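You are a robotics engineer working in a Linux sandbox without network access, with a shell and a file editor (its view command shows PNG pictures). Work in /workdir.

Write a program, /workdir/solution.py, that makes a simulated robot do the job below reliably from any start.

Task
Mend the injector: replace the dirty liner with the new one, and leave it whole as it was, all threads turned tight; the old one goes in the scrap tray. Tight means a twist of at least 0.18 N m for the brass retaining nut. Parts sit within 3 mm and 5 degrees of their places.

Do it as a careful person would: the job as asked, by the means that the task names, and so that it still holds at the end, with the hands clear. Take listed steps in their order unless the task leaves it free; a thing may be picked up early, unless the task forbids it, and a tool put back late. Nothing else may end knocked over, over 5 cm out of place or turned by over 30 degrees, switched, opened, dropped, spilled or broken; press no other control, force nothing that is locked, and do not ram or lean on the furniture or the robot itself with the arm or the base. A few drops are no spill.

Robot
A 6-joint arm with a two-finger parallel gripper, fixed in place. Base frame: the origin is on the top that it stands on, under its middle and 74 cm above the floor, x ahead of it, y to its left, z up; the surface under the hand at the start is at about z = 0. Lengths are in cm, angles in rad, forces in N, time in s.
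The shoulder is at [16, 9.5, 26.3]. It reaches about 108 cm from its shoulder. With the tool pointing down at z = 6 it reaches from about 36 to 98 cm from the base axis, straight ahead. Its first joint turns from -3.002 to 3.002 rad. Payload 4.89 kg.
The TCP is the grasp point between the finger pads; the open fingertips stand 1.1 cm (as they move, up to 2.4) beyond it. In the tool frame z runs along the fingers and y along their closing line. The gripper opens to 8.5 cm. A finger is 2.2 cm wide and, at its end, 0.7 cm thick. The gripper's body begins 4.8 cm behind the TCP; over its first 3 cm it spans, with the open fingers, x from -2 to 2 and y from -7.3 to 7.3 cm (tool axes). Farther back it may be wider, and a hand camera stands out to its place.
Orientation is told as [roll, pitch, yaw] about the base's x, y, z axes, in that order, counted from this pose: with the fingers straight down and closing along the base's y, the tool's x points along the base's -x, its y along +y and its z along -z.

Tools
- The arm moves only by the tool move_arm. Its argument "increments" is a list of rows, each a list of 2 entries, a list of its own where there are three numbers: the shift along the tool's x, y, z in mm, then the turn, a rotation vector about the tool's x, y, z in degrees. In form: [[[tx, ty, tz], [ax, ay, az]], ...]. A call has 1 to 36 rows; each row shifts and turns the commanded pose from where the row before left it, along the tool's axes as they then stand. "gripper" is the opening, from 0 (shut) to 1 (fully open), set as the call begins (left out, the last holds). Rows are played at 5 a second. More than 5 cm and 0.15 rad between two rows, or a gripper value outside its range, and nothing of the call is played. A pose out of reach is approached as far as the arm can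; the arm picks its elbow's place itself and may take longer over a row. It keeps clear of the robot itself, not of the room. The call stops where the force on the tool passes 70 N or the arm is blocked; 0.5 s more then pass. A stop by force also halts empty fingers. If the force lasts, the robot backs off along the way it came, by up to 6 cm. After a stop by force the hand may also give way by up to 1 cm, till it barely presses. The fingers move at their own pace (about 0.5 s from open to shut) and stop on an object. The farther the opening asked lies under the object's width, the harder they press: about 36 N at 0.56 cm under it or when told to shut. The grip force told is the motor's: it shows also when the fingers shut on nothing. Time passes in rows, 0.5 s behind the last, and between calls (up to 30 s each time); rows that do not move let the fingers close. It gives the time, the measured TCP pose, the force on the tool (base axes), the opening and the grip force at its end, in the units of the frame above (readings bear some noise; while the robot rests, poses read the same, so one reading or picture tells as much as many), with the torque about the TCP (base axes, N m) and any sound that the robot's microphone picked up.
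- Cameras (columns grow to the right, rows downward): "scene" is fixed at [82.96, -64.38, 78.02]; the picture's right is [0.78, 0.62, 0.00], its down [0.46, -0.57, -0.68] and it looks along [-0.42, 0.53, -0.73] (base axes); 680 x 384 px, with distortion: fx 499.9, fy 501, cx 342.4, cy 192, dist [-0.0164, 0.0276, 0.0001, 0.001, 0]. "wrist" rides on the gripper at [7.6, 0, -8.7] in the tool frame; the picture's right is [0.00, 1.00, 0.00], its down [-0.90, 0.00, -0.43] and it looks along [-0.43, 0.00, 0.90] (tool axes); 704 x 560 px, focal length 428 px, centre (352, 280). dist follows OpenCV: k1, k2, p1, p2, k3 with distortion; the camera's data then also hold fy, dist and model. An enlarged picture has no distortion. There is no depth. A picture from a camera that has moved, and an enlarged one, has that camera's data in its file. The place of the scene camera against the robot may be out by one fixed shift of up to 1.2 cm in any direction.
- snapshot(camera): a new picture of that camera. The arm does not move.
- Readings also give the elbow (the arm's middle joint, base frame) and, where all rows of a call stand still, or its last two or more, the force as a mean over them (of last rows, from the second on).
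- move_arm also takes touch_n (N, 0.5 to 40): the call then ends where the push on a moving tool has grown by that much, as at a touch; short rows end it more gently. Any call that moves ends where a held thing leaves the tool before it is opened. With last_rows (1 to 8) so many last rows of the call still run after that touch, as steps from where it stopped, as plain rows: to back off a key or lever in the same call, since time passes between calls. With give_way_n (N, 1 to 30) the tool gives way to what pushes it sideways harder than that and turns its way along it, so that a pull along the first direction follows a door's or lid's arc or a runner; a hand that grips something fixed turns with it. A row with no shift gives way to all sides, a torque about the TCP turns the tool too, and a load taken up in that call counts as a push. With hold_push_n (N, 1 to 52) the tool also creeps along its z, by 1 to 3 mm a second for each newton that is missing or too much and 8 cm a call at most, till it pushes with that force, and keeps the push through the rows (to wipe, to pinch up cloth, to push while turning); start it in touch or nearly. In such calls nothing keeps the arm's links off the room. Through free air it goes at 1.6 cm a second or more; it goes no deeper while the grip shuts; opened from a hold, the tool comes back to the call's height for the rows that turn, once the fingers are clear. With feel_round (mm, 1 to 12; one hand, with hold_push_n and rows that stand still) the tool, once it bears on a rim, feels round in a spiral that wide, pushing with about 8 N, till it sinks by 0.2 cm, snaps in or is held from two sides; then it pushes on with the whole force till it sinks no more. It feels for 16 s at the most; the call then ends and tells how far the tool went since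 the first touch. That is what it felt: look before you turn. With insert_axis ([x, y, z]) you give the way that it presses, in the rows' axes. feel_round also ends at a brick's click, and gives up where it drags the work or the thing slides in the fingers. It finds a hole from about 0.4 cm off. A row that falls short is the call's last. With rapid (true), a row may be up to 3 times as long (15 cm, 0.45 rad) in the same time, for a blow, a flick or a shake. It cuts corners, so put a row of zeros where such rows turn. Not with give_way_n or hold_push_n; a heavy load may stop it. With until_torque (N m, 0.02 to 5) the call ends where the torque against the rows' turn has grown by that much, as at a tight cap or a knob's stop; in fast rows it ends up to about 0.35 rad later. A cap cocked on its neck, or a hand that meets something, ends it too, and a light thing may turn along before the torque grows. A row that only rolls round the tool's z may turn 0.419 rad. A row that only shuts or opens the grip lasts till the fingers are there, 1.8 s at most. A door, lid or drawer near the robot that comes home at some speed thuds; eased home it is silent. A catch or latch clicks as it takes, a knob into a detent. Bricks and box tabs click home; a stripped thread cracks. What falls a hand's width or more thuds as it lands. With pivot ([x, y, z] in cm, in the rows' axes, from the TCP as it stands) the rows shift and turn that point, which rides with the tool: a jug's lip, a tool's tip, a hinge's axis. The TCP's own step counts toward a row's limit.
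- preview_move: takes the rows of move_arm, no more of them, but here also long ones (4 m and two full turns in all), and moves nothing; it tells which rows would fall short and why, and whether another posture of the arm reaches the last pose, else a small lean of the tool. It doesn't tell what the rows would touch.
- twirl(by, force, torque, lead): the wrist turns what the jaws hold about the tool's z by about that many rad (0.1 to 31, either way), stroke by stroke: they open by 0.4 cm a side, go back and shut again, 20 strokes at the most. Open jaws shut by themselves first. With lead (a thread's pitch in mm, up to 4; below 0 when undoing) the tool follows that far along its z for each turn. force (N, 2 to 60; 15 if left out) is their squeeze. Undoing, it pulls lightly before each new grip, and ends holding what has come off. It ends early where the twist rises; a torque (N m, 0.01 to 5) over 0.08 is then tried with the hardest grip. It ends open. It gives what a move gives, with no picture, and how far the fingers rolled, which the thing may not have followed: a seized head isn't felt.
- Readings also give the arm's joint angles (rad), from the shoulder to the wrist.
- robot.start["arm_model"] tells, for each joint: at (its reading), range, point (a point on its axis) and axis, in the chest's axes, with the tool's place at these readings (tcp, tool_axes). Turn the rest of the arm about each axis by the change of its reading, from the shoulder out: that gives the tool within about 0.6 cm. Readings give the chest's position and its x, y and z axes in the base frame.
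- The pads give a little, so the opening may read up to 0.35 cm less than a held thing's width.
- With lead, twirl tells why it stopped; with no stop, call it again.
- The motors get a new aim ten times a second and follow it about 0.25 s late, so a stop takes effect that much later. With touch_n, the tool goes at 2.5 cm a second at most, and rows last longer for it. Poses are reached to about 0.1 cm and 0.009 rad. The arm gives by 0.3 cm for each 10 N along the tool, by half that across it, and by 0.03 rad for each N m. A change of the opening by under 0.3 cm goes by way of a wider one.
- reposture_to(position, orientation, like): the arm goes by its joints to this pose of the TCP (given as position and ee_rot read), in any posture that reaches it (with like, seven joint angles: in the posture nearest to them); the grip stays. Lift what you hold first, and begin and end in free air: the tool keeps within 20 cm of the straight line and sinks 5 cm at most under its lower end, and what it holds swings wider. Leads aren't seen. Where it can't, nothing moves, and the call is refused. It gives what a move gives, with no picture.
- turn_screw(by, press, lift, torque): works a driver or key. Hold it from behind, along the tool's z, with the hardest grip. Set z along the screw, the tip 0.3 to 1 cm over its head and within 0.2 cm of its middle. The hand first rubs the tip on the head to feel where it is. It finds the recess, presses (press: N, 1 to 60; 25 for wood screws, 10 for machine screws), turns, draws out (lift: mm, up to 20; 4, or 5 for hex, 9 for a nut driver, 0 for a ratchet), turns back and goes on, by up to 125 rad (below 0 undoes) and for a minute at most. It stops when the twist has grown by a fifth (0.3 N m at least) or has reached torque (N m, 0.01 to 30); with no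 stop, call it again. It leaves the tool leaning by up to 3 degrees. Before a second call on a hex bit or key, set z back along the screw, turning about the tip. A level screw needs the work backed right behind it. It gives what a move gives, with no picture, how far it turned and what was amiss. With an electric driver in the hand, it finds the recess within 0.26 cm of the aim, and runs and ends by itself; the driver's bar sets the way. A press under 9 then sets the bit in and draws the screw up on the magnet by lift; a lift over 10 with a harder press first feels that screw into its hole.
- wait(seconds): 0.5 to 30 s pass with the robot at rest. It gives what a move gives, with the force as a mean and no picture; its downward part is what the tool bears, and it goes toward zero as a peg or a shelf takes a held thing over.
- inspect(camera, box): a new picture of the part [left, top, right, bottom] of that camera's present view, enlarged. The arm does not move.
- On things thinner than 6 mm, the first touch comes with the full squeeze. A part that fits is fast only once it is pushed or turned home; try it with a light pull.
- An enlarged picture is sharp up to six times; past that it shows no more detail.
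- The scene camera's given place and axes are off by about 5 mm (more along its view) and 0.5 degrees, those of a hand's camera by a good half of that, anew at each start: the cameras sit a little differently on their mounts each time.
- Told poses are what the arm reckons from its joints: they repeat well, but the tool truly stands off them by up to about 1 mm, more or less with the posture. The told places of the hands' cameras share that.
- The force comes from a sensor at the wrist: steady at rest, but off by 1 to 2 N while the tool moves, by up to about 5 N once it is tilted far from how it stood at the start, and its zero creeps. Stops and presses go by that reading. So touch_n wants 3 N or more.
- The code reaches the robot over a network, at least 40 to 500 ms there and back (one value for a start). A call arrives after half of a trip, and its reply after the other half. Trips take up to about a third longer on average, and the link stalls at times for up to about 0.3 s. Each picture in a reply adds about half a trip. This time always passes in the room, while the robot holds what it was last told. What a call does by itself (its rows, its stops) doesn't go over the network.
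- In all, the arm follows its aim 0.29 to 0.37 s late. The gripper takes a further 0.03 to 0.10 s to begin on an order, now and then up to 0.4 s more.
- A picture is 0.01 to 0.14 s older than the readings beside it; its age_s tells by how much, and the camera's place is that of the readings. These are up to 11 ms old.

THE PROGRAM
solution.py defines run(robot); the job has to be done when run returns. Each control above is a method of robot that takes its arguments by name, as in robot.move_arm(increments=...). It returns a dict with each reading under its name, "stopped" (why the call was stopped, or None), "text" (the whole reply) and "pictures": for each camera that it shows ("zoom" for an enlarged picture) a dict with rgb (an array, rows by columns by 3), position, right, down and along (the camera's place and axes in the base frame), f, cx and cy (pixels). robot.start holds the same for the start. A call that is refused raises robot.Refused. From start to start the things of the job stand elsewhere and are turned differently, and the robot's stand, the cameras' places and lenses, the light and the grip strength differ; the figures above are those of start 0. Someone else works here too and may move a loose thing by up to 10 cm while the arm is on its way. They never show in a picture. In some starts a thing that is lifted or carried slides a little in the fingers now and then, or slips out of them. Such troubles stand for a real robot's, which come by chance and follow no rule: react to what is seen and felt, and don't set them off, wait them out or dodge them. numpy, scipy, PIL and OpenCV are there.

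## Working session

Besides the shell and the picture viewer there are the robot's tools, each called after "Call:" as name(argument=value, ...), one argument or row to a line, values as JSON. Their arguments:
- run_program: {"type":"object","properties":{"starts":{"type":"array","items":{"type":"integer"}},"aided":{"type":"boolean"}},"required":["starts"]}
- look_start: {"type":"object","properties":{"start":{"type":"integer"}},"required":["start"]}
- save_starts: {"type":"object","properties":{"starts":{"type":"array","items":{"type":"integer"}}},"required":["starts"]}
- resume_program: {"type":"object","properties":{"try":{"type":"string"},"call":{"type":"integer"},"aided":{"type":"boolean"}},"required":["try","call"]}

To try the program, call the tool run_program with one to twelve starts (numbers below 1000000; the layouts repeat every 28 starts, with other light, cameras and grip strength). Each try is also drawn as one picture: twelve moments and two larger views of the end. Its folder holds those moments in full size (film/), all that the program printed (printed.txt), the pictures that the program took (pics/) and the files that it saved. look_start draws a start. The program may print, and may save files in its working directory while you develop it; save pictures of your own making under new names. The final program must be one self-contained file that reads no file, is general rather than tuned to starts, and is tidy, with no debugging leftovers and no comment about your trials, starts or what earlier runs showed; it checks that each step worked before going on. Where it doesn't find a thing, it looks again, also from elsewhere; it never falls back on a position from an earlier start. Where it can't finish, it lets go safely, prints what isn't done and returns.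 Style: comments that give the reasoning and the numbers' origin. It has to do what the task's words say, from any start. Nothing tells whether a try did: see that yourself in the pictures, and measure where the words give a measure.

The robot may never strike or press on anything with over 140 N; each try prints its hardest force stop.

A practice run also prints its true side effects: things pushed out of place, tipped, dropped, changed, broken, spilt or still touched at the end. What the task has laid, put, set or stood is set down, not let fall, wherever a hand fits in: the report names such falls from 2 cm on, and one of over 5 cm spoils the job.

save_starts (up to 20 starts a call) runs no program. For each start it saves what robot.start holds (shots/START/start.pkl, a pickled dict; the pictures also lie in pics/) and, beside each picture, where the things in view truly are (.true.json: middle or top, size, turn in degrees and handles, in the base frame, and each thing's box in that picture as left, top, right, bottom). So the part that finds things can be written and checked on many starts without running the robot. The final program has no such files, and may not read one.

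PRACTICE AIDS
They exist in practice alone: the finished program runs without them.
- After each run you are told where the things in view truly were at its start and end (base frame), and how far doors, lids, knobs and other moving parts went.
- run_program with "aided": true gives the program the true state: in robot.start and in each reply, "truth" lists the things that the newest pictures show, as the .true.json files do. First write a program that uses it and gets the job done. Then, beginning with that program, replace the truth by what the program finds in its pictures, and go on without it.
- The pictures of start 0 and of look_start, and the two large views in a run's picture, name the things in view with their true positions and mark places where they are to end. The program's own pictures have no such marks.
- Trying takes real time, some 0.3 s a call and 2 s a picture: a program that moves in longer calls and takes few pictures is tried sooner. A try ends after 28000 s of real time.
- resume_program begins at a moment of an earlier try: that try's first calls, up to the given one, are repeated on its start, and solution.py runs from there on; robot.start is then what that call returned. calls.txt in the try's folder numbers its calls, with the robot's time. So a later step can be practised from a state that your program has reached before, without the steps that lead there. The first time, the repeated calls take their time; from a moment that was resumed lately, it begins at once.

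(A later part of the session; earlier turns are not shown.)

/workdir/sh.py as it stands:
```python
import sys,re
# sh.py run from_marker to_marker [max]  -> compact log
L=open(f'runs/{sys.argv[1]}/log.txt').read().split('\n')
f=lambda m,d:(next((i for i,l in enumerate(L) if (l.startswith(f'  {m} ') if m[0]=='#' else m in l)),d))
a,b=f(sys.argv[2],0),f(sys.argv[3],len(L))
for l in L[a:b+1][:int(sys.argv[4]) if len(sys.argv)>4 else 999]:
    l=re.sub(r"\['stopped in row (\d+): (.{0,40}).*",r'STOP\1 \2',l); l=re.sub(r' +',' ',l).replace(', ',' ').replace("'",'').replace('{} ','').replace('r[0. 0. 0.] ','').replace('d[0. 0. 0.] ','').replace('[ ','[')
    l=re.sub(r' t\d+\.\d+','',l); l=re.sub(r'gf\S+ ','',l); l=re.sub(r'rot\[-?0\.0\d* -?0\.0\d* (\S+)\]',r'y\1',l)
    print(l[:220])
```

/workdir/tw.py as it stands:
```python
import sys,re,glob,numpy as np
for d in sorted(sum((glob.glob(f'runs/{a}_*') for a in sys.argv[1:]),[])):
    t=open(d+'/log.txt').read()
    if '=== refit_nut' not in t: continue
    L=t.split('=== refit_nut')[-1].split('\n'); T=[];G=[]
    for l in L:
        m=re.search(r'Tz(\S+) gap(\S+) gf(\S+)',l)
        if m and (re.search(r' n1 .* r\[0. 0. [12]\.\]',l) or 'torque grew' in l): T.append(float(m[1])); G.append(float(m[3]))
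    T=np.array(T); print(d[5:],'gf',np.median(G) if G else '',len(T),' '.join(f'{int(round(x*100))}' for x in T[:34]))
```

```bash
cd /workdir && python3 sh.py 022_start133 '#240' '#249' | cut -c1-170; python3 sh.py 022_start133 '#284' '#293'| cut -c1-170; python3 tw.py 021 022 | cut -c1-130;  python3 sh.py 022_start135 '=== refit_nut' '=== tighten' | grep "until_torque\|grip\|fit inj\|fit sep" | cut -c1-190
```

```text
 #240 n1 d[-0.6 -1.2 -0.3] p[58.91 -38.52 2.6] rot[-0.002 0.501 -1.644] F[-0.4 1.6 0.3] Tz-0.05 gap5.2 j6 0.627 
 #241 n1 d[-0.4 -0.1 -0.2] p[58.85 -38.62 2.58] rot[-0.002 0.502 -1.644] F[-0.3 1.7 0.1] Tz-0.04 gap5.2 j6 0.625 
 #242 n1 d[0.3 0.3 0.1] p[58.92 -38.52 2.57] rot[-0.002 0.502 -1.644] F[-0.7 1.5 0.0] Tz-0.07 gap5.2 j6 0.627 
 #243 n1 d[-0.4 -0.2 -0.2] p[58.87 -38.62 2.57] rot[-0.002 0.502 -1.644] F[-0.6 1.5 -0.2] Tz-0.06 gap5.2 j6 0.625 
 #244 n1 d[0.3 0.1 0.1] p[58.92 -38.54 2.68] rot[-0.002 0.501 -1.644] F[-0.5 1.5 -0.4] Tz-0.05 gap5.2 j6 0.627 
 #245 n1 d[-0.3 -0.2 -0.1] p[58.86 -38.61 2.56] rot[-0.002 0.502 -1.644] F[-0.4 1.4 0.1] Tz-0.04 gap5.2 j6 0.625 
 #246 n2 {gripper: 0.0} p[58.87 -38.59 2.64] rot[0.0 0.501 -1.637] F[-0.92 1.72 0.55] Tz-0.07 gap3.6 j6 0.621 
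grip -> None brass nut grasp [-0.101 0. 1.051] [-0.438 0. 0.899]
 #247 inspect
 fit brass nut Pose([58.86 -38.17 1.47],[0. 0.02 -1. ],0.45) guess [58.9 -38.17 1.67] 
see_grasp brass nut [-0.192 -0.037 1.233] [-0.462 0. 0.887] 0.45
 #248 n4 d[7.2 0. -13.2] {touch_n: 7} p[58.89 -38.63 4.18] rot[-0.002 0.501 -1.639] F[-0.6 1.3 1.0] Tz-0.07 gap0.0 j6 0.621 STOP4 the held thing left the tool; the comman
 #249 n2 p[58.89 -38.63 4.18] rot[0.0 0.501 -1.639] F[-0.66 1.54 0.58] Tz-0.08 gap0.0 j6 0.621 
 #1 n1 d[0. 0. -30.6] p[38.43 -33.84 32.06] y0.0 F[0.1 0.1 -0.3] Tz0.0 gap8.51 j6 -1.096 
 #2 snapshot
spot_injector -> [48.22 -28.12 8.8 ] 
 #3 n6 d[-108.5 25.5 0. ] r[0. 0. -41.] p[48.18 -28.14 32.02] y0.719 F[0.2 0.0 0.4] Tz0.0 gap8.51 j6 -1.573 
 #4 snapshot
spot_injector -> [49.19 -28.73 8.8 ] 
 #5 n3 d[-3. 39.1 80. ] r[0. 0. -0.] p[45.9 -25.0 24.04] y0.726 F[0.3 -0.2 0.1] Tz0.0 gap8.51 j6 -1.574 
 #6 inspect
 #7 n3 d[0.4 -49.6 75. ] p[49.15 -28.73 16.53] y0.726 F[0.1 0.2 0.3] Tz0.0 gap8.51 j6 -1.574 
 #8 inspect
 #9 n13 d[37.3 14.7 0. ] r[0. 0. 90.] p[44.99 -27.07 16.56] y-0.848 F[0.6 0.5 -0.4] Tz0.0 gap8.51 j6 -0.047 
 #10 inspect
 #11 n13 d[-19.3 38.3 0. ] r[0. 0. 90.] p[49.21 -29.26 16.49] y-2.424 F[-0.2 0.3 0.0] Tz0.0 gap8.51 j6 1.571 
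 #12 inspect
 #13 n3 d[-33.7 -52.9 -55. ] p[43.23 -27.42 21.97] y-2.431 F[0.9 0.1 0.1] Tz0.0 gap8.51 j6 1.501 
 #14 inspect
 #15 n3 d[29.3 49.9 -100. ] p[48.72 -29.3 32.02] y-2.431 F[-0.3 0.4 -0.2] Tz0.0 gap8.51 j6 1.569 
 #16 inspect
mounting -> ([-0.1 -0.26 -0.19 0. 0. -0. ],[48.94 -29.04 8.8 ],0.87) 
 fit septum head Pose([48.94 -29.03 8.85],[0. 0. 1.],0.67) guess [48.94 -29.04 8.8 ] 
 fit septum head Pose([48.95 -29.04 8.86],[0. 0. 1.],0.65) guess [48.94 -29.04 8.8 ] 
 fit septum head Pose([48.96 -29.05 8.87],[0. 0. 1.],0.70) guess [48.94 -29.04 8.8 ] 
 fit septum head Pose([48.95 -29.03 8.86],[0. 0. 1.],0.67) guess [48.94 -29.04 8.8 ] 
 fit septum head Pose([48.92 -29.05 8.87],[0. 0. 1.],0.65) guess [48.94 -29.04 8.8 ] 
 fit septum head Pose([48.93 -29.04 8.85],[0. 0. 1.],0.64) guess [48.94 -29.04 8.8 ] 
mounting -> ([-0.12 -0.28 -0.15 0. 0. -0. ],[48.95 -29.03 8.8 ],1.44) 
calibrate -> None mount [-0.1161 -0.2827 -0.1545 0.0037 0.0018 -0.004 ] seat [48.95 -29.03 8.8 ]
spot_slab -> ([48.95 -29.03 0. ],0.00) stand 
spot_slab -> ([66.05 -29.93 0. ],0.09) liner board 
spot_slab -> None scrap tray 
 #17 snapshot
spot_slab -> ([48.95 -29.03 0. ],0.00) stand 
spot_slab -> None liner board 
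spot_slab -> ([25.85 -24.83 0. ],0.26) scrap tray 
=== survey -> None 
 #19 n9 d[2.9 -2.4 161. ] r[0. 0. 64.] {gripper: 0.606} p[48.97 -28.97 15.9] y2.73 F[0.3 0.2 0.6] Tz0.01 gap5.2 j6 2.698 
 #20 inspect
 fit septum head Pose([48.94 -29.03 8.8 ],[0. 0. 1.],0.61) guess [48.99 -29.05 8.8 ] 
 #21 inspect
 fit brass nut Pose([49.01 -29.06 8.42],[0. 0. 1.],0.52) guess [48.94 -29.03 8.3 ] 
see_nut -> 8.42 
 #23 n1 d[-0.1 0. -9.3] {gripper: 0.606} p[48.95 -28.98 16.81] y2.731 F[0.0 0.2 -0.6] Tz-0.01 gap5.2 j6 2.697 
 #24 inspect
 fit septum head Pose([48.93 -29.04 8.8 ],[0. 0. 1.],0.59) guess [48.98 -29.06 8.8 ] 
 #25 n1 d[-0. 0.1 0. ] {gripper: 0.606} p[48.94 -28.98 16.79] y2.731 F[-0.3 0.4 -0.6] Tz-0.01 gap5.2 j6 2.697 
 #26 n13 d[0. 0. 60.3] {touch_n: 6} p[48.89 -29.03 10.88] y2.731 F[0.0 -0.1 0.2] Tz0.01 gap5.2 j6 2.695 
 #27 n1 d[0.3 -0.1 0. ] p[48.89 -29.03 10.9] y2.731 F[-0.2 -0.1 0.3] Tz0.01 gap5.2 j6 2.695 
 #28 n1 d[0.3 -0.1 0. ] p[49.06 -29.03 10.88] y2.731 F[0.2 -0.1 0.0] Tz0.0 gap5.2 j6 2.698 
 #29 n1 d[-0.8 0.4 0. ] p[48.91 -29.05 10.87] y2.731 F[0.2 0.0 0.1] Tz0.01 gap5.2 j6 2.695 
 #30 n2 {gripper: 0.0} p[48.94 -29.0 10.89] y2.733 F[1.25 2.1 0.36] Tz0.02 gap3.56 j6 2.695 
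grip -> None brass nut grasp [0.015 0. 2.59 ] [-0.002 0. -1. ]
 #31 inspect
 fit brass nut Pose([48.98 -29.02 8.36],[0.01 -0.01 1. ],0.49) guess [48.95 -29. 8.3 ] 
see_grasp brass nut [0.049 0.014 2.526] [0.011 -0. -1. ] 0.49
 #32 n1 d[0. 0. 1.] p[48.94 -29.0 10.88] y2.733 F[1.7 3.8 2.9] Tz0.05 gap3.56 j6 2.693 
 #33 n19 d[0. 0. -1.7] r[0. 0. -315.] {until_torque: 0.5} p[48.99 -28.95 11.05] y1.937 F[1.2 2.9 3.5] Tz-0.04 gap3.56 j6 -2.794 
 #34 n1 {gripper: 0.606} p[48.98 -28.95 11.04] y1.937 F[0.21 -0.16 -0.1] Tz0.0 gap5.2 j6 -2.794 
 #35 n1 d[-0. -0.3 -1. ] r[0. 0. -0.] p[48.92 -29.06 11.04] y1.937 F[0.2 -0.1 -0.2] Tz-0.01 gap5.2 j6 -2.796 
 #36 n14 r[0. 0. 315.] p[48.97 -29.02 11.0] y2.717 F[0.1 0.3 -0.5] Tz0.0 gap5.2 j6 2.71 
 #37 n2 {gripper: 0.0} p[48.99 -28.99 11.0] y2.723 F[0.24 0.45 0.21] Tz-0.03 gap3.56 j6 2.704 
grip -> None brass nut grasp [-0.032 0. 2.525] [-0. 0. -1.]
 #38 n1 d[0. 0. 1.] p[48.99 -28.99 11.0] y2.725 F[-0.1 1.3 2.9] Tz0.04 gap3.56 j6 2.704 
 #39 n19 d[0. 0. -1.8] r[0. 0. -315.] {until_torque: 0.5} p[48.98 -28.99 11.17] y1.947 F[2.1 2.8 0.4] Tz-0.03 gap3.56 j6 -2.805 
 #40 n1 {gripper: 0.606} p[48.87 -29.0 11.14] y1.949 F[0.52 0.48 -0.03] Tz0.0 gap5.2 j6 -2.806 
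 #42 n2 d[0. 0. -49.8] p[48.92 -29.01 16.14] y1.948 F[0.0 -0.1 -0.2] Tz-0.01 gap5.2 j6 -2.805 
 #43 n36 d[0. 0. -6.7] r[0. 0. 264.] {gripper: 0.606} p[48.91 -29.04 16.77] y-2.664 F[0.2 0.2 0.2] Tz0.0 gap5.2 j6 1.808 
 #44 n7 d[0. 0. -1.3] r[0. 0. 51.] {gripper: 0.606} p[48.92 -29.06 16.97] y2.73 F[-0.1 0.8 -0.5] Tz-0.01 gap5.2 j6 2.698 
 #45 inspect
 fit septum head Pose([48.93 -29.03 8.8 ],[0. 0. 1.],0.60) guess [48.97 -29.05 8.8 ] 
 #46 n1 d[-0.1 -0. 0. ] {gripper: 0.606} p[48.92 -29.06 16.97] y2.731 F[0.2 0.6 -0.3] Tz0.0 gap5.2 j6 2.695 
 #47 n12 d[0. 0. 56.8] {touch_n: 6} p[48.9 -29.03 11.26] y2.731 F[0.1 0.3 0.0] Tz0.01 gap5.2 j6 2.695 
 #48 n2 {gripper: 0.0} p[48.93 -28.98 11.26] y2.731 F[0.15 0.6 0.54] Tz0.02 gap3.56 j6 2.695 
grip -> None brass nut grasp [0.026 0. 2.61 ] [-0.002 0. -1. ]
 #49 inspect
 fit brass nut Pose([48.96 -29.04 8.73],[0.01 -0.01 1. ],0.47) guess [48.95 -28.98 8.65] 
see_grasp brass nut [0.051 0.046 2.527] [0.01 -0. -1. ] 0.47
 #50 n1 d[0. 0. 1.] p[48.93 -28.98 11.26] y2.731 F[-0.1 0.2 0.3] Tz0.02 gap3.56 j6 2.695 
 #51 n19 d[0. 0. -1.7] r[0. 0. -315.] {until_torque: 0.5} p[49.0 -29.03 11.45] y1.946 F[3.1 -1.0 2.1] Tz-0.04 gap3.47 j6 -2.801 
 #52 n1 {gripper: 0.606} p[49.01 -29.02 11.44] y1.95 F[0.29 -0.02 -0.42] Tz-0.01 gap5.11 j6 -2.805 
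 #53 n1 d[0. 0. -1.] r[0. 0. -0.] p[48.91 -28.98 11.45] y1.941 F[0.2 -0.1 -0.2] Tz-0.01 gap5.11 j6 -2.796 
 #54 n14 r[0. 0. 315.] p[48.89 -28.99 11.48] y2.725 F[0.6 0.1 -0.1] Tz-0.01 gap5.11 j6 2.702 
 #55 n1 d[0.4 0.2 0. ] p[48.89 -28.99 11.49] y2.73 F[0.2 0.1 0.1] Tz-0.01 gap5.11 j6 2.697 
 #56 n1 d[0.4 0.2 0. ] p[49.0 -29.03 11.47] y2.73 F[0.0 0.2 0.2] Tz0.0 gap5.11 j6 2.697 
 #57 n2 {gripper: 0.0} p[49.01 -29.0 11.48] y2.73 F[1.34 2.1 0.36] Tz-0.02 gap3.6 j6 2.697 
grip -> None brass nut grasp [-0.066 0. 2.655] [0.002 0. -1. ]
 #58 n1 d[0. 0. -1.] p[49.01 -29.0 11.48] y2.73 F[2.5 2.1 0.3] Tz-0.02 gap3.6 j6 2.697 
 #59 n19 d[0. 0. -1.7] r[0. 0. -315.] {until_torque: 0.5} p[48.99 -29.03 11.79] y1.944 F[0.1 0.1 -0.8] Tz0.0 gap3.6 j6 -2.798 
 #60 n6 d[0. 0. -8.] {touch_n: 6} p[48.99 -29.04 12.55] y1.941 F[0.0 -0.1 -1.2] Tz-0.01 gap3.6 j6 -2.794 
 #61 inspect
 fit brass nut Pose([48.93 -29.07 9.95],[0.01 -0.01 1. ],0.47) guess [48.96 -28.99 9.9 ] 
see_grasp brass nut [0.004 0.056 2.605] [0.015 -0. -1. ] 0.47
 #62 n7 d[0. 0. -34.] {touch_n: 7} p[49.0 -29.02 16.04] y1.941 F[-0.1 -0.1 -1.1] Tz-0.01 gap3.6 j6 -2.794 
 #65 n1 d[0. 0. -8.5] p[48.99 -29.05 16.9] y1.941 F[0.1 0.1 -1.6] Tz-0.01 gap3.6 j6 -2.794 
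 #66 n5 d[112.3 7.8 0. ] r[0. 0. 37.] p[49.47 -40.54 16.89] y1.297 F[0.1 0.3 0.1] Tz0.01 gap2.52 j6 -2.278 [heard: thud]
>>> While taking the nut off: the part slipped from the fingers.
 #67 n1 {gripper: 0.606} p[49.5 -40.5 16.87] y1.299 F[-0.24 0.53 -0.12] Tz0.01 gap5.17 j6 -2.276 
 #68 n1 d[0. 0. -9.9] {touch_n: 10.0} p[49.47 -40.49 17.83] y1.297 F[-0.2 0.0 -0.4] Tz-0.01 gap5.17 j6 -2.276 
 #71 n1 d[24.3 -0.5 0.1] r[0. 0. -0.] p[48.86 -42.88 17.86] y1.298 F[0.2 1.0 0.0] Tz0.0 gap5.17 j6 -2.307 
 #72 n1 d[0. 0. 6.4] {touch_n: 10.0} p[48.88 -42.88 17.21] y1.298 F[-0.1 0.2 0.0] Tz0.01 gap5.11 j6 -2.307 
 #73 inspect
 #76 n1 d[0. 0. -6.5] p[48.86 -42.87 17.87] y1.297 F[0.0 0.3 -0.3] Tz-0.02 gap5.17 j6 -2.307 
 #77 n8 d[-1.5 23.3 0. ] r[0. 0. 58.] p[47.1 -41.12 17.84] y0.283 F[0.2 0.0 -0.1] Tz-0.01 gap5.17 j6 -1.302 
 #78 n1 d[0. 0. 6.5] {touch_n: 10.0} p[47.15 -41.2 17.16] y0.286 F[-0.1 -0.3 0.3] Tz0.0 gap5.11 j6 -1.306 
 #79 inspect
sightings -> () 
 #82 n1 d[0. 0. -6.5] p[47.14 -41.15 17.83] y0.286 F[0.0 0.0 -0.3] Tz-0.01 gap5.17 j6 -1.306 
 #83 n8 d[-1.4 23. 0. ] r[0. 0. 57.] p[47.68 -38.87 17.82] y-0.712 F[0.1 0.0 0.1] Tz0.0 gap5.17 j6 -0.274 
 #84 n1 d[0. 0. 6.5] {touch_n: 10.0} p[47.59 -38.8 17.18] y-0.71 F[0.5 -0.2 0.1] Tz0.01 gap5.11 j6 -0.278 
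 #85 inspect
sightings -> () 
 #88 n1 d[0. 0. -6.5] p[47.67 -38.88 17.83] y-0.71 F[0.2 0.1 -0.3] Tz0.0 gap5.17 j6 -0.278 
 #89 n8 d[-1.5 23.5 0. ] r[0. 0. 59.] p[49.96 -38.04 17.8] y-1.744 F[-0.5 0.2 0.1] Tz0.01 gap5.17 j6 0.798 
 #90 n1 d[0. 0. 6.5] {touch_n: 10.0} p[49.98 -38.05 17.17] y-1.742 F[-0.3 -0.1 0.1] Tz0.0 gap5.11 j6 0.796 
 #91 inspect
sightings -> () 
examine -> None 
 #94 n1 d[0. 0. -6.5] p[49.97 -38.05 17.85] y-1.742 F[-0.3 0.0 -0.4] Tz0.01 gap5.17 j6 0.796 
 #95 n16 d[-37.4 -58.3 -143.5] r[0. 0. -118.] p[48.27 -46.2 32.24] y0.323 F[0.4 0.6 -0.5] Tz0.0 gap5.17 j6 -1.37 
 #96 inspect
 #99 n3 d[1.2 97.8 0. ] r[0. 0. -4.] p[44.82 -37.0 32.22] y0.391 F[0.1 -0.2 0.0] Tz0.0 gap5.17 j6 -1.407 
 #100 inspect
 #101 snapshot
spot_slab -> ([48.89 -29.08 0. ],0.00) stand 
spot_slab -> ([65.99 -29.98 0. ],0.09) liner board 
spot_slab -> None scrap tray 
sightings -> ([58.86 -38.2 1.03]) 
 #104 n5 d[-95.3 -76.4 143.6] r[0. 0. -10.] p[56.83 -39.54 17.83] y0.579 F[-0.2 0.2 0.0] Tz0.0 gap5.17 j6 -1.452 
 #105 n1 d[0. 0. 6.4] {touch_n: 10.0} p[56.82 -39.54 17.27] y0.579 F[0.0 0.1 0.1] Tz0.01 gap5.11 j6 -1.45 
 #106 inspect
 #109 n1 d[0. 0. -6.5] p[56.8 -39.56 17.92] y0.58 F[-0.1 0.2 -0.7] Tz-0.01 gap5.17 j6 -1.45 
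 #110 n8 d[-1.4 23. 0. ] r[0. 0. 58.] p[56.57 -37.09 17.9] y-0.431 F[-0.2 -0.5 0.1] Tz0.0 gap5.17 j6 -0.417 
 #111 n1 d[0. 0. 6.5] {touch_n: 10.0} p[56.57 -37.13 17.22] y-0.429 F[-0.4 0.0 0.2] Tz0.0 gap5.11 j6 -0.419 
 #112 inspect
sightings -> ([58.97 -38.16 1.25]) 
examine -> Pose([58.97 -38.19 1.65],[-0.05 -0.01 -1. ],0.55) 
=== remove_nut -> None 
 #115 n3 d[103.6 41.7 1.5] {gripper: 0.4} p[48.9 -28.98 17.11] y-0.429 F[0.1 -0.5 -0.2] Tz0.0 gap3.44 j6 -0.428 
 #116 inspect
 fit septum head Pose([48.95 -29.04 8.8 ],[0. 0. 1.],0.58) guess [48.9 -29.01 8.8 ] 
 #117 n1 d[-0.2 0.1 0. ] {gripper: 0.4} p[48.94 -29.01 17.11] y-0.429 F[0.4 -0.3 -0.3] Tz0.01 gap3.44 j6 -0.426 
 #118 n10 d[0. 0. 47.5] {touch_n: 6} p[48.94 -29.02 12.4] y-0.429 F[-0.4 0.1 0.1] Tz-0.01 gap3.44 j6 -0.426 
 #119 n2 {gripper: 0.0} p[48.94 -29.02 12.41] y-0.438 F[-0.26 -0.05 0.58] Tz0.01 gap1.8 j6 -0.417 
grip -> None septum head grasp [-0.002 0. 3.61 ] [-0.004 0. -1. ]
 #120 inspect
 fit septum head Pose([48.86 -29.03 8.83],[0.02 -0. 1. ],0.48) guess [48.95 -29.04 8.8 ] 
see_grasp septum head [0.084 -0.03 3.577] [-0.021 -0. -1. ] 0.48
 #121 n5 d[0. 0. -21.5] {touch_n: 7} p[48.93 -29.0 14.52] y-0.438 F[-0.1 0.5 -0.9] Tz0.0 gap1.8 j6 -0.417 
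 #124 n1 d[0. 0. -10.1] p[48.9 -28.97 15.55] y-0.438 F[0.2 0.0 -1.1] Tz-0.01 gap1.8 j6 -0.417 
 #125 n3 d[-57.3 -99.7 0. ] r[0. 0. 7.] p[49.45 -40.55 15.57] y-0.559 F[-0.2 0.3 -0.1] Tz0.0 gap1.8 j6 -0.419 
 #126 snapshot
 #128 n1 d[0.2 -0. 0. ] r[-0. -0. -0.] p[49.45 -40.54 15.55] y-0.558 F[0.0 0.3 -0.6] Tz0.01 gap1.8 j6 -0.421 
 #129 inspect
 fit septum head Pose([49.48 -40.63 11.93],[-0.01 0. 1. ],0.47) guess [49.45 -40.54 11.94] 
see_grasp septum head [-0.075 -0.059 3.619] [0.007 0. -1. ] 0.47
check_grasp -> None septum head grasp [-0.002 0. 3.61 ] [-0.004 0. -1. ]
 #130 n3 d[0.4 0. 101.5] {touch_n: 6} p[49.48 -40.48 5.46] y-0.558 F[0.2 -0.2 -0.3] Tz0.01 gap1.8 j6 -0.419 
 #131 inspect
 fit septum head Pose([49.53 -40.57 1.85],[-0.01 0. 1. ],0.46) guess [49.49 -40.49 1.85] 
see_grasp septum head [-0.083 -0.052 3.608] [0.005 0. -1. ] 0.46
check_grasp -> None septum head grasp [-0.002 0. 3.61 ] [-0.004 0. -1. ]
 #132 n13 d[0.1 0. 25. ] {touch_n: 4} p[49.5 -40.5 3.59] y-0.558 F[0.0 -0.2 0.8] Tz0.0 gap1.8 j6 -0.419 STOP12 the force on the tool changed by as much
 #133 n2 p[49.5 -40.5 3.59] y-0.558 F[-0.2 -0.01 0.49] Tz0.0 gap1.8 j6 -0.419 
 #134 n1 {gripper: 0.4} p[49.5 -40.5 3.59] y-0.558 F[-0.01 0.02 0.36] Tz-0.01 gap3.4 j6 -0.419 
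 #135 n1 d[-0.1 -0. -40. ] r[-0. 0. 0.] p[49.44 -40.47 7.6] y-0.558 F[-0.2 -0.3 0.0] Tz0.01 gap3.4 j6 -0.419 
park -> None 
=== remove_head -> None 
 #138 n2 d[-0.3 0. -63.5] p[49.44 -40.55 13.96] y-0.558 F[-0.2 0.0 -0.7] Tz-0.02 gap3.4 j6 -0.421 
 #139 n16 d[97.2 4.4 -8.2] r[0. 0. 113.] {gripper: 0.262} p[48.94 -29.04 14.71] y-2.527 F[-0.4 -0.3 0.2] Tz0.01 gap2.2 j6 1.67 
 #140 inspect
 fit injector Pose([48.95 -29.03 8.8 ],[0. 0. 1.],0.62) guess [48.95 -29.04 8.8 ] 
 #141 n3 d[3.3 -0.1 -10. ] r[0. -20. 0.] p[49.27 -28.75 15.63] rot[0.002 -0.349 -2.526] F[0.2 -0.8 -0.2] Tz-0.03 gap2.2 j6 1.85 
 #142 n1 {gripper: 0.262} p[49.26 -28.76 15.61] rot[0.002 -0.347 -2.525] F[0.26 -1.0 -0.01] Tz-0.05 gap2.2 j6 1.85 
 #143 n8 d[13.7 0. 37.6] {touch_n: 6} p[49.31 -28.78 11.66] rot[0.002 -0.349 -2.525] F[0.5 -1.0 0.9] Tz-0.05 gap2.2 j6 1.85 
 #144 n2 {gripper: 0.0} p[49.32 -28.78 11.66] rot[0.002 -0.347 -2.525] F[0.42 -0.9 1.01] Tz-0.03 gap0.65 j6 1.85 
grip -> None dirty liner grasp [2.657 0. 8.674] [-0.34 0. -0.94]
 #145 inspect
 fit dirty liner Pose([48.69 -29.24 2.6 ],[0.03 0.03 1. ],0.29) guess [48.96 -29.06 2.6 ] 
see_grasp dirty liner [2.348 -0.009 8.788] [-0.298 0. -0.954] 0.29
 #146 n14 d[-23. 0. -62.9] {touch_n: 7} p[49.34 -28.76 18.34] rot[0.002 -0.347 -2.525] F[0.1 -1.0 0.1] Tz-0.04 gap0.65 j6 1.852 
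 #149 n1 d[-2.3 0. -6.3] p[49.36 -28.77 19.02] rot[0.002 -0.347 -2.525] F[0.4 -0.9 -0.4] Tz-0.04 gap0.65 j6 1.852 
 #150 n12 d[-184.9 -175.1 -43.1] r[3. 74. -9.] p[22.45 -28.4 19.05] rot[0.01 0.95 -2.351] F[-0.1 3.1 -1.9] Tz-0.31 gap0.65 j6 0.319 
 #151 n2 d[-47.8 0. 34.2] p[22.49 -28.37 13.12] rot[0.009 0.951 -2.347] F[-0.6 2.6 -1.3] Tz-0.31 gap0.65 j6 0.318 
 #152 snapshot
spot_slab -> None stand 
spot_slab -> None liner board 
spot_slab -> ([26.15 -24.53 0. ],0.26) scrap tray 
 #154 n3 d[-68.3 0. 48.9] {touch_n: 10.0} p[22.48 -28.38 4.76] rot[0.007 0.951 -2.347] F[-1.0 2.9 -0.5] Tz-0.36 gap0.65 j6 0.319 
< truncated lines 201-211 >
...2] Tz0.01 gap2.2 j6 0.293 
 #167 n1 d[-0. -1.2 0. ] p[66.05 -29.16 9.94] y-0.946 F[-0.1 0.7 0.5] Tz0.0 gap2.2 j6 0.291 
 #168 n1 d[-0.4 -0.3 0. ] p[66.0 -29.24 9.9] y-0.946 F[0.1 0.3 0.0] Tz0.0 gap2.2 j6 0.29 
 #169 n1 d[-0.2 0.3 0. ] p[66.09 -29.29 9.9] y-0.946 F[0.0 0.7 0.0] Tz0.0 gap2.2 j6 0.29 
 #170 n1 d[0.5 0. 0. ] p[66.05 -29.13 9.91] y-0.946 F[0.1 -0.1 -0.2] Tz-0.01 gap2.2 j6 0.291 
 #171 n1 d[-0.6 -0.4 0. ] p[66.08 -29.26 9.91] y-0.946 F[0.6 0.4 0.4] Tz0.01 gap2.2 j6 0.29 
 #172 n2 {gripper: 0.0} p[66.09 -29.26 9.99] y-0.946 F[0.11 0.44 0.11] Tz0.0 gap0.65 j6 0.29 
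grip -> None new liner grasp [0.04 0. 8.99] [0. 0. -1.]
 #173 inspect
 fit new liner Pose([66.02 -29.22 0.98],[-0. -0. 1.],0.37) guess [66.1 -29.21 1. ] 
see_grasp new liner [0.075 -0.075 9.008] [-0.002 0. -1. ] 0.37
 #174 n8 d[0. 0. -39.] {touch_n: 7} p[66.05 -29.25 13.84] y-0.946 F[-0.3 0.1 -0.4] Tz0.0 gap0.65 j6 0.29 
 #177 n2 d[0. 0. -51.1] p[66.02 -29.21 19.0] y-0.946 F[0.2 -0.2 -0.2] Tz-0.01 gap0.65 j6 0.29 
 #178 n5 d[65.9 -146.7 -8. ] r[0. 0. 11.] p[50.04 -31.27 19.78] y-1.138 F[0.7 -0.6 -0.4] Tz0.01 gap0.65 j6 0.272 
 #179 inspect
 fit injector Pose([48.94 -29.02 8.8 ],[0. 0. 1.],0.67) guess [48.95 -29.03 8.8 ] 
 #180 inspect
 fit new liner Pose([50.02 -31.29 10.82],[-0. 0.01 1. ],0.46) guess [50.01 -31.24 10.79] 
see_grasp new liner [-0.01 -0.004 8.964] [0.006 0. -1. ] 0.46
check_grasp -> None new liner grasp [0.04 0. 8.99] [0. 0. -1.]
 #181 n1 d[25.1 -0. 14. ] {touch_n: 10.0} p[49.02 -29.0 18.41] y-1.138 F[0.3 -0.1 0.2] Tz-0.01 gap0.65 j6 0.284 
 #182 n1 d[-0.1 -0.6 0. ] p[49.02 -29.0 18.39] y-1.138 F[0.5 -0.1 0.3] Tz0.0 gap0.65 j6 0.284 
 #183 n1 d[-0.1 -0.6 0. ] p[48.97 -29.08 18.43] y-1.138 F[0.2 0.0 0.1] Tz0.0 gap0.65 j6 0.283 
 #184 n1 d[0.3 -0. 0. ] p[48.88 -29.04 18.4] y-1.138 F[-0.1 0.1 0.4] Tz0.0 gap0.65 j6 0.281 
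 #185 n1 d[-0.2 0.4 0. ] p[48.96 -29.09 18.4] y-1.138 F[-0.1 0.1 -0.1] Tz0.0 gap0.65 j6 0.283 
 #186 n1 d[0.3 0. 0. ] p[48.95 -28.93 18.4] y-1.138 F[0.4 0.1 -0.5] Tz0.0 gap0.65 j6 0.283 
 #187 n1 d[-0.7 -0.4 0. ] p[48.98 -29.08 18.39] y-1.138 F[0.0 0.2 -0.2] Tz0.0 gap0.65 j6 0.283 
 #188 n36 d[0. 0. 70.1] {touch_n: 4} p[48.99 -29.04 11.59] y-1.138 F[-0.2 -0.1 0.4] Tz0.0 gap0.65 j6 0.283 STOP36 the force on the tool changed by as much
 #189 n2 p[48.99 -29.05 11.59] y-1.138 F[-0.09 0.17 0.46] Tz0.01 gap0.65 j6 0.283 
 #190 n1 {gripper: 0.262} p[48.99 -29.05 11.58] y-1.138 F[-0.06 0.24 0.32] Tz0.01 gap2.2 j6 0.283 
 #191 n1 d[0. 0. -30.] p[48.99 -29.1 14.63] y-1.138 F[-0.1 0.5 -0.3] Tz0.0 gap2.2 j6 0.283 
 #193 n1 d[0.8 1.1 -2.3] {touch_n: 10.0} p[49.04 -29.0 14.81] y-1.138 F[0.3 0.1 -0.4] Tz0.0 gap2.2 j6 0.284 
 #194 inspect
 fit injector Pose([48.93 -29.04 8.8 ],[0. 0. 1.],0.62) guess [48.81 -28.8 8.8 ] 
sits -> True 
=== insert_liner -> None 
 #197 n3 d[-108.4 -38. 8. ] r[0. 0. 7.] p[49.62 -40.48 14.0] y-1.258 F[-0.6 0.1 0.3] Tz0.01 gap2.2 j6 0.281 
 #198 n2 d[0. 0. 56.5] {touch_n: 10.0 gripper: 0.4} p[49.62 -40.43 8.38] y-1.258 F[-0.2 0.2 0.3] Tz0.01 gap3.4 j6 0.283 
 #199 inspect
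 fit septum head Pose([49.48 -40.6 0. ],[0. 0. 1.],0.47) guess [49.46 -40.54 0. ] 
 #202 n2 d[0. 0. -55.6] p[49.58 -40.4 13.97] y-1.258 F[-0.1 0.2 -0.6] Tz-0.01 gap3.4 j6 0.281 
 #203 n5 d[-0.7 -0.7 0. ] r[0. 0. -30.] p[49.57 -40.53 13.92] y-0.733 F[0.0 0.2 -0.2] Tz0.0 gap3.4 j6 -0.244 
 #204 n2 d[0. 0. 66.3] {touch_n: 10.0 gripper: 0.4} p[49.61 -40.55 7.25] y-0.735 F[0.3 0.2 0.3] Tz0.01 gap3.4 j6 -0.243 
 #205 n8 d[0. 0. 40.] {touch_n: 6} p[49.6 -40.56 3.24] y-0.735 F[-0.1 0.2 0.5] Tz0.0 gap3.4 j6 -0.243 
 #206 n1 d[0.5 -0.8 0. ] p[49.5 -40.52 3.24] y-0.735 F[0.1 0.2 0.4] Tz0.0 gap3.4 j6 -0.244 
 #207 n1 d[-0.2 -0.5 0. ] p[49.48 -40.61 3.25] y-0.735 F[0.5 0.2 0.2] Tz-0.01 gap3.4 j6 -0.246 
 #208 n2 {gripper: 0.0} p[49.48 -40.61 3.25] y-0.735 F[0.19 0.22 0.34] Tz-0.01 gap1.8 j6 -0.246 
grip -> None septum head grasp [0.012 0. 3.25 ] [0. 0. -1.]
 #209 inspect
 fit septum head Pose([49.45 -40.66 -0.02],[-0.01 0. 1. ],0.44) guess [49.48 -40.59 0. ] 
see_grasp septum head [-0.011 -0.066 3.275] [0.008 -0. -1. ] 0.44
 #210 n3 d[0. 0. -15.] {touch_n: 7} p[49.47 -40.6 4.74] y-0.735 F[-0.1 0.3 -1.0] Tz-0.01 gap1.8 j6 -0.246 
 #213 n3 d[0. 0. -101.] p[49.49 -40.62 14.94] y-0.735 F[-0.1 0.4 -1.2] Tz0.0 gap1.8 j6 -0.246 
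 #214 n3 d[52.9 88.8 -8. ] r[0. 0. -7.] p[50.98 -30.36 15.68] y-0.606 F[-0.3 0.2 -0.7] Tz0.0 gap1.8 j6 -0.239 
 #215 inspect
 fit injector Pose([48.92 -29.07 8.8 ],[0. 0. 1.],0.58) guess [48.94 -29.02 8.8 ] 
 #216 inspect
 fit septum head Pose([50.98 -30.45 12.41],[-0.01 0. 1. ],0.44) guess [50.99 -30.35 12.43] 
see_grasp septum head [-0.038 -0.087 3.272] [0.008 0. -1. ] 0.44
check_grasp -> None septum head grasp [0.012 0. 3.25 ] [0. 0. -1.]
 #217 n1 d[24.9 -0.5 14. ] {touch_n: 10.0} p[48.95 -28.99 14.31] y-0.607 F[0.3 0.1 -0.3] Tz0.0 gap1.8 j6 -0.25 
 #218 n1 d[-0.1 -0.6 0. ] p[48.89 -29.08 14.28] y-0.607 F[0.1 -0.1 -0.4] Tz0.0 gap1.8 j6 -0.253 
 #219 n15 d[0. 0. 28.3] {touch_n: 4} p[48.96 -29.14 12.03] y-0.607 F[0.0 0.4 0.4] Tz0.02 gap1.8 j6 -0.251 STOP14 the force on the tool changed by as much
 #220 n2 p[48.96 -29.14 12.03] y-0.607 F[0.09 0.52 0.25] Tz0.01 gap1.8 j6 -0.251 
 #221 n1 {gripper: 0.4} p[48.96 -29.14 12.03] y-0.607 F[0.13 0.42 0.16] Tz0.01 gap3.4 j6 -0.251 
 #222 n1 d[0. 0. -30.] p[48.93 -29.06 15.0] y-0.607 F[0.2 0.3 -0.6] Tz0.0 gap3.4 j6 -0.251 
 #224 n1 d[0.2 0.6 -20.5] {touch_n: 10.0} p[49.02 -29.01 17.03] y-0.607 F[-0.2 0.1 -0.7] Tz0.0 gap3.4 j6 -0.25 
 #225 inspect
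 fit septum head Pose([48.91 -29.12 8.8 ],[0. 0. 1.],0.56) guess [48.86 -29.09 8.8 ] 
sits -> True 
=== refit_head -> None 
 #228 n3 d[-109.2 -19.2 0.8] r[0. 0. -2.] p[56.92 -36.74 16.93] y-0.576 F[-0.3 0.8 0.2] Tz0.0 gap3.4 j6 -0.265 
 #229 inspect
 #232 n8 d[-1.5 23.6 0. ] r[0. 0. 59.] p[59.16 -35.61 16.95] y-1.614 F[-0.5 0.3 0.3] Tz-0.01 gap3.4 j6 0.812 
 #233 inspect
sightings -> ([58.95 -38.16 1.2 ]) 
examine -> Pose([58.95 -38.18 1.67],[-0.02 0.05 -1. ],0.59) 
 #236 n1 d[0. 0. -11.3] p[59.14 -35.58 18.13] y-1.611 F[-0.1 0.6 -0.3] Tz0.0 gap3.4 j6 0.81 
 #237 n5 d[-28. 0.1 -5.7] r[-0. 29. 2.] p[58.96 -38.47 18.09] rot[-0.001 0.501 -1.644] F[-0.5 1.6 0.3] Tz-0.04 gap3.4 j6 0.628 
 #238 n3 d[-55.1 0. 100.9] {touch_n: 10.0 gripper: 0.606} p[58.97 -38.52 6.66] rot[-0.002 0.503 -1.644] F[-0.6 1.5 0.4] Tz-0.06 gap5.2 j6 0.628 
 #239 n8 d[-19.2 0. 35.1] {touch_n: 6} p[59.07 -38.49 2.54] rot[-0.002 0.503 -1.644] F[-0.8 1.9 0.7] Tz-0.08 gap5.2 j6 0.628 
 #240 n1 d[-0.6 -1.2 -0.3] p[58.91 -38.52 2.6] rot[-0.002 0.501 -1.644] F[-0.4 1.6 0.3] Tz-0.05 gap5.2 j6 0.627 
 #241 n1 d[-0.4 -0.1 -0.2] p[58.85 -38.62 2.58] rot[-0.002 0.502 -1.644] F[-0.3 1.7 0.1] Tz-0.04 gap5.2 j6 0.625 
 #242 n1 d[0.3 0.3 0.1] p[58.92 -38.52 2.57] rot[-0.002 0.502 -1.644] F[-0.7 1.5 0.0] Tz-0.07 gap5.2 j6 0.627 
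 #243 n1 d[-0.4 -0.2 -0.2] p[58.87 -38.62 2.57] rot[-0.002 0.502 -1.644] F[-0.6 1.5 -0.2] Tz-0.06 gap5.2 j6 0.625 
 #244 n1 d[0.3 0.1 0.1] p[58.92 -38.54 2.68] rot[-0.002 0.501 -1.644] F[-0.5 1.5 -0.4] Tz-0.05 gap5.2 j6 0.627 
 #245 n1 d[-0.3 -0.2 -0.1] p[58.86 -38.61 2.56] rot[-0.002 0.502 -1.644] F[-0.4 1.4 0.1] Tz-0.04 gap5.2 j6 0.625 
 #246 n2 {gripper: 0.0} p[58.87 -38.59 2.64] rot[0.0 0.501 -1.637] F[-0.92 1.72 0.55] Tz-0.07 gap3.6 j6 0.621 
grip -> None brass nut grasp [-0.101 0. 1.051] [-0.438 0. 0.899]
 #247 inspect
 fit brass nut Pose([58.86 -38.17 1.47],[0. 0.02 -1. ],0.45) guess [58.9 -38.17 1.67] 
see_grasp brass nut [-0.192 -0.037 1.233] [-0.462 0. 0.887] 0.45
 #248 n4 d[7.2 0. -13.2] {touch_n: 7} p[58.89 -38.63 4.18] rot[-0.002 0.501 -1.639] F[-0.6 1.3 1.0] Tz-0.07 gap0.0 j6 0.621 STOP4 the held thing left the tool; the comman
 #249 n2 p[58.89 -38.63 4.18] rot[0.0 0.501 -1.639] F[-0.66 1.54 0.58] Tz-0.08 gap0.0 j6 0.621 
>>> While putting the nut back: the part slipped from the fingers.
 #250 n1 {gripper: 0.606} p[58.88 -38.63 4.14] rot[0.002 0.501 -1.637] F[-0.55 1.45 0.51] Tz-0.07 gap5.2 j6 0.621 
 #251 n4 d[66. -0.2 -120.5] {touch_n: 10.0} p[58.83 -38.62 17.9] rot[0.002 0.501 -1.637] F[-0.8 1.5 -0.3] Tz-0.06 gap5.2 j6 0.621 
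 #254 n6 d[27.8 -2.3 8.4] r[3. -29. -10.] p[58.55 -35.62 17.97] y-1.454 F[-0.1 0.1 -0.2] Tz0.01 gap5.2 j6 0.646 
 #255 n1 d[0. 0. 9.2] {touch_n: 10.0} p[58.56 -35.66 17.04] y-1.455 F[-0.5 0.5 0.7] Tz0.01 gap5.2 j6 0.648 
 #256 inspect
 #259 n1 d[0. 0. -6.3] p[58.54 -35.64 17.64] y-1.455 F[0.3 0.0 -0.4] Tz-0.01 gap5.2 j6 0.648 
 #260 n8 d[-1.5 -23.3 0. ] r[0. 0. -58.] p[56.58 -37.07 17.57] y-0.428 F[0.2 0.9 0.2] Tz0.01 gap5.2 j6 -0.421 
 #261 n1 d[0. 0. 6.3] {touch_n: 10.0} p[56.6 -37.06 17.01] y-0.429 F[-0.2 0.2 0.1] Tz0.0 gap5.2 j6 -0.419 
 #262 inspect
sightings -> ([59.1 -38.37 1.09]) 
examine -> Pose([59.09 -38.35 1.66],[-0.04 0.02 -1. ],0.58) 
 #265 n1 d[0. 0. -9.1] p[56.6 -37.07 17.93] y-0.429 F[0.1 0.3 -0.6] Tz-0.01 gap5.2 j6 -0.419 
 #266 n12 d[-26.1 8.4 -5.7] r[-14. 29. 56.] p[59.03 -38.77 17.94] rot[0.0 0.495 -1.459] F[-1.1 1.6 0.9] Tz-0.07 gap5.2 j6 0.476 
 #267 n3 d[-54. 0. 98.9] {touch_n: 10.0 gripper: 0.606} p[59.01 -38.79 6.66] rot[0.0 0.498 -1.457] F[-1.0 1.3 0.6] Tz-0.06 gap5.2 j6 0.475 
 #268 n8 d[-19.2 0. 35.1] {touch_n: 6} p[59.07 -38.75 2.64] rot[0.0 0.498 -1.457] F[-0.9 1.1 0.6] Tz-0.05 gap5.2 j6 0.475 
 #269 n1 d[-0.3 0.1 -0.2] p[59.06 -38.75 2.65] rot[0.0 0.498 -1.457] F[-1.0 1.4 0.3] Tz-0.06 gap5.2 j6 0.475 
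 #270 n1 d[-0.4 0.1 -0.2] p[59.08 -38.87 2.65] rot[0.0 0.498 -1.457] F[-0.8 1.5 0.6] Tz-0.04 gap5.2 j6 0.475 
 #271 n1 d[0.4 0.1 0.2] p[59.05 -38.75 2.64] rot[0.0 0.498 -1.457] F[-1.0 1.3 0.6] Tz-0.06 gap5.2 j6 0.475 
 #272 n1 d[-0.4 0.2 -0.2] p[59.14 -38.81 2.66] rot[0.0 0.498 -1.457] F[-0.6 1.6 0.6] Tz-0.03 gap5.2 j6 0.475 
 #273 n1 d[0.1 -0.4 0. ] p[59.11 -38.91 2.65] rot[0.0 0.498 -1.457] F[-0.7 1.7 0.6] Tz-0.04 gap5.2 j6 0.475 
 #274 n1 d[0.7 -0.1 0.4] r[-0. 0. 0.] p[59.05 -38.74 2.65] rot[0.0 0.498 -1.457] F[-0.6 1.1 0.5] Tz-0.03 gap5.2 j6 0.475 
 #275 n2 {gripper: 0.0} p[59.05 -38.76 2.67] rot[0.0 0.496 -1.457] F[-0.56 1.12 0.43] Tz-0.03 gap3.56 j6 0.475 
grip -> None brass nut grasp [-0.129 0. 1.08 ] [-0.457 0. 0.889]
 #276 inspect
 fit brass nut Pose([58.97 -38.4 1.36],[-0. 0.01 -1. ],0.44) guess [59. -38.36 1.66] 
see_grasp brass nut [-0.296 -0.033 1.325] [-0.47 -0. 0.882] 0.44
 #277 n4 d[7.2 0. -13.2] {touch_n: 7} p[59.04 -38.72 4.13] rot[0.0 0.496 -1.457] F[-0.6 1.0 0.1] Tz-0.04 gap3.6 j6 0.475 
 #292 n4 d[63.2 0. -115.6] p[59.06 -38.8 4.16] rot[0.002 0.496 -1.456] F[-0.3 1.2 0.8] Tz-0.03 gap0.0 j6 0.475 STOP1 the held thing left the tool; the comman
 #293 n2 p[59.04 -38.79 4.13] rot[0.0 0.496 -1.457] F[-0.5 1.5 0.51] Tz-0.02 gap0.0 j6 0.475 
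021_start112 gf 24.1 13 -10 15 19 24 21 19 15 13 6 13 29 34 41
021_start113 gf 40.6 5 -9 17 20 21 31
021_start114 gf 29.299999999999997 12 -7 15 13 18 24 25 21 18 14 6 12 35
021_start115 gf 28.95 12 -10 19 23 31 23 21 18 11 6 12 33 43
021_start116 gf 32.8 11 -11 17 14 28 26 29 25 22 17 10 33
021_start117 gf 36.849999999999994 4 -17 19 17 50
021_start118 gf 38.4 5 -8 12 17 22 31
021_start119 gf 30.9 5 -14 15 22 27 35
021_start120 gf 41.2 5 -12 11 24 23 42
021_start121 gf 28.8 13 -7 14 19 20 25 21 18 15 10 1 4 30 36
021_start122 gf 28.700000000000003 6 -8 15 19 26 30 43
021_start123 gf 23.65 6 -12 9 22 19 24 50
022_start124 gf 31.9 7 -6 6 11 22 29 31 44
022_start125 gf 39.8 5 -14 14 14 25 39
022_start126 gf 30.85 6 -7 15 16 24 35 38
022_start127 gf 42.45 6 -8 6 14 11 29 42
022_start128 gf 29.6 6 2 9 14 23 29 40
022_start129 gf 26.6 5 -12 15 13 22 36
022_start130 gf 27.799999999999997 6 -11 11 17 24 20 40
022_start131 gf 33.1 11 -13 19 24 23 22 20 15 3 -2 32 41
022_start132 gf 37.95 12 -12 15 21 29 33 29 22 17 13 0 4 36
022_start133 gf 27.1 13 -9 14 16 20 19 14 10 8 0 22 29 31 46
022_start134 gf 40.85 12 -9 14 18 27 30 30 29 22 16 5 24 43
022_start135 gf 24.8 13 -10 13 17 24 20 17 16 13 7 6 19 31 47
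 #238 n14 d[0. 0. 1.1] r[0. 0. 197.] {until_torque: 0.1} p[49.02 -29.03 11.22] y2.632 F[-4.6 -0.3 1.4] Tz0.04 gap3.55 j6 2.798 
 #239 n1 {gripper: 0.606} p[49.01 -29.03 11.21] y2.632 F[0.15 0.27 0.47] Tz0.01 gap5.22 j6 2.798 
 #242 n36 d[0.1 -0.1 -6.7] r[-0. 0. -264.] {gripper: 0.606} p[49.17 -28.99 16.76] y0.955 F[0.6 0.4 0.3] Tz0.0 gap5.22 j6 -1.808 
 #243 n7 d[-0. 0.1 -1.3] r[-0. 0. -51.] {gripper: 0.606} p[49.18 -28.99 16.85] y1.852 F[0.4 0.0 0.7] Tz0.0 gap5.22 j6 -2.704 
 fit septum head Pose([49.07 -28.96 8.8 ],[0. 0. 1.],0.65) guess [49.09 -29.01 8.8 ] 
 #245 n1 d[-0.1 0.3 0. ] {gripper: 0.606} p[49.18 -29.0 16.85] y1.848 F[0.5 0.0 0.0] Tz-0.01 gap5.22 j6 -2.7 
 #253 n2 {gripper: 0.0} p[48.93 -28.92 11.37] y1.848 F[-3.56 -0.29 1.12] Tz0.04 gap3.55 j6 -2.704 
grip -> None brass nut grasp [0.092 0. 2.578] [-0.005 0. -1. ]
 #257 n23 d[0. 0. 1.8] r[0. 0. 315.] {until_torque: 0.1} p[48.92 -28.97 11.19] y2.625 F[-4.3 0.2 4.4] Tz0.03 gap3.55 j6 2.805 
 #258 n1 {gripper: 0.606} p[48.91 -28.97 11.18] y2.622 F[0.54 -0.32 0.6] Tz0.01 gap5.11 j6 2.806 
 #261 n36 d[-0.1 0.2 -6.7] r[0. 0. -264.] {gripper: 0.606} p[49.05 -28.97 16.82] y0.955 F[0.1 -0.3 0.5] Tz-0.02 gap5.11 j6 -1.81 
 #262 n7 d[0. -0.2 -1.3] r[0. 0. -51.] {gripper: 0.606} p[49.03 -28.97 16.91] y1.847 F[0.5 -0.1 0.2] Tz0.01 gap5.11 j6 -2.702 
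 fit septum head Pose([49.08 -28.97 8.8 ],[0. 0. 1.],0.65) guess [49.09 -29.01 8.8 ] 
 #264 n1 d[0.1 -0. 0. ] {gripper: 0.606} p[49.03 -28.98 16.91] y1.845 F[0.8 -0.3 0.5] Tz0.0 gap5.11 j6 -2.7 
 #272 n2 {gripper: 0.0} p[48.99 -29.03 11.18] y1.843 F[-2.94 -0.43 0.92] Tz0.0 gap3.55 j6 -2.698 
grip -> None brass nut grasp [-0.022 0. 2.564] [-0.005 0. -1. ]
 #276 n22 d[0. 0. 1.8] r[0. 0. 315.] {until_torque: 0.1} p[48.89 -28.93 11.0] y2.63 F[-4.3 0.6 4.0] Tz0.04 gap3.48 j6 2.798 
 #277 n1 {gripper: 0.606} p[48.88 -28.93 11.0] y2.628 F[0.42 -0.23 0.69] Tz0.0 gap5.14 j6 2.801 
 #280 n36 d[0.2 -0. -6.7] r[0. 0. -264.] {gripper: 0.606} p[49.04 -29.03 16.76] y0.957 F[0.6 -0.4 0.1] Tz0.01 gap5.14 j6 -1.813 
 #281 n7 d[-0.1 0. -1.3] r[0. 0. -51.] {gripper: 0.606} p[49.03 -29.01 16.93] y1.854 F[0.8 0.0 -0.2] Tz0.0 gap5.14 j6 -2.71 
 fit septum head Pose([49.1 -28.97 8.8 ],[0. 0. 1.],0.65) guess [49.12 -29.01 8.8 ] 
 #283 n1 d[0. -0.2 0. ] {gripper: 0.606} p[49.03 -29.02 16.92] y1.85 F[0.4 0.1 -0.2] Tz0.01 gap5.14 j6 -2.707 
 #291 n2 {gripper: 0.0} p[49.0 -29.02 11.01] y1.85 F[-1.68 -1.73 0.88] Tz0.0 gap3.59 j6 -2.705 
grip -> None brass nut grasp [-0.021 0. 2.57 ] [-0.001 0. -1. ]
 #294 n36 d[0. 0. 0.9] r[0. 0. 165.] {until_torque: 0.1} p[48.97 -28.95 10.91] y-1.018 F[-4.1 -1.0 0.1] Tz0.03 gap3.59 j6 0.162 
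 #295 n33 d[0. 0. 0.8] r[0. 0. 151.] {until_torque: 0.1} p[49.04 -28.97 10.86] y-2.815 F[-0.5 -0.3 1.2] Tz-0.1 gap3.59 j6 1.962 STOP25 the torque grew by the amount asked; the
 #308 n1 {gripper: 0.606} p[49.07 -28.99 10.85] y2.997 F[0.13 -0.34 0.66] Tz0.0 gap5.11 j6 2.433 
 #311 n3 d[0.6 -0.2 -7.9] r[-0. 0. 15.] {gripper: 0.606} p[49.05 -29.0 16.83] y2.733 F[0.3 -0.1 0.7] Tz0.0 gap5.11 j6 2.695 
 fit septum head Pose([49.11 -28.94 8.8 ],[0. 0. 1.],0.61) guess [49.15 -28.95 8.8 ] 
```

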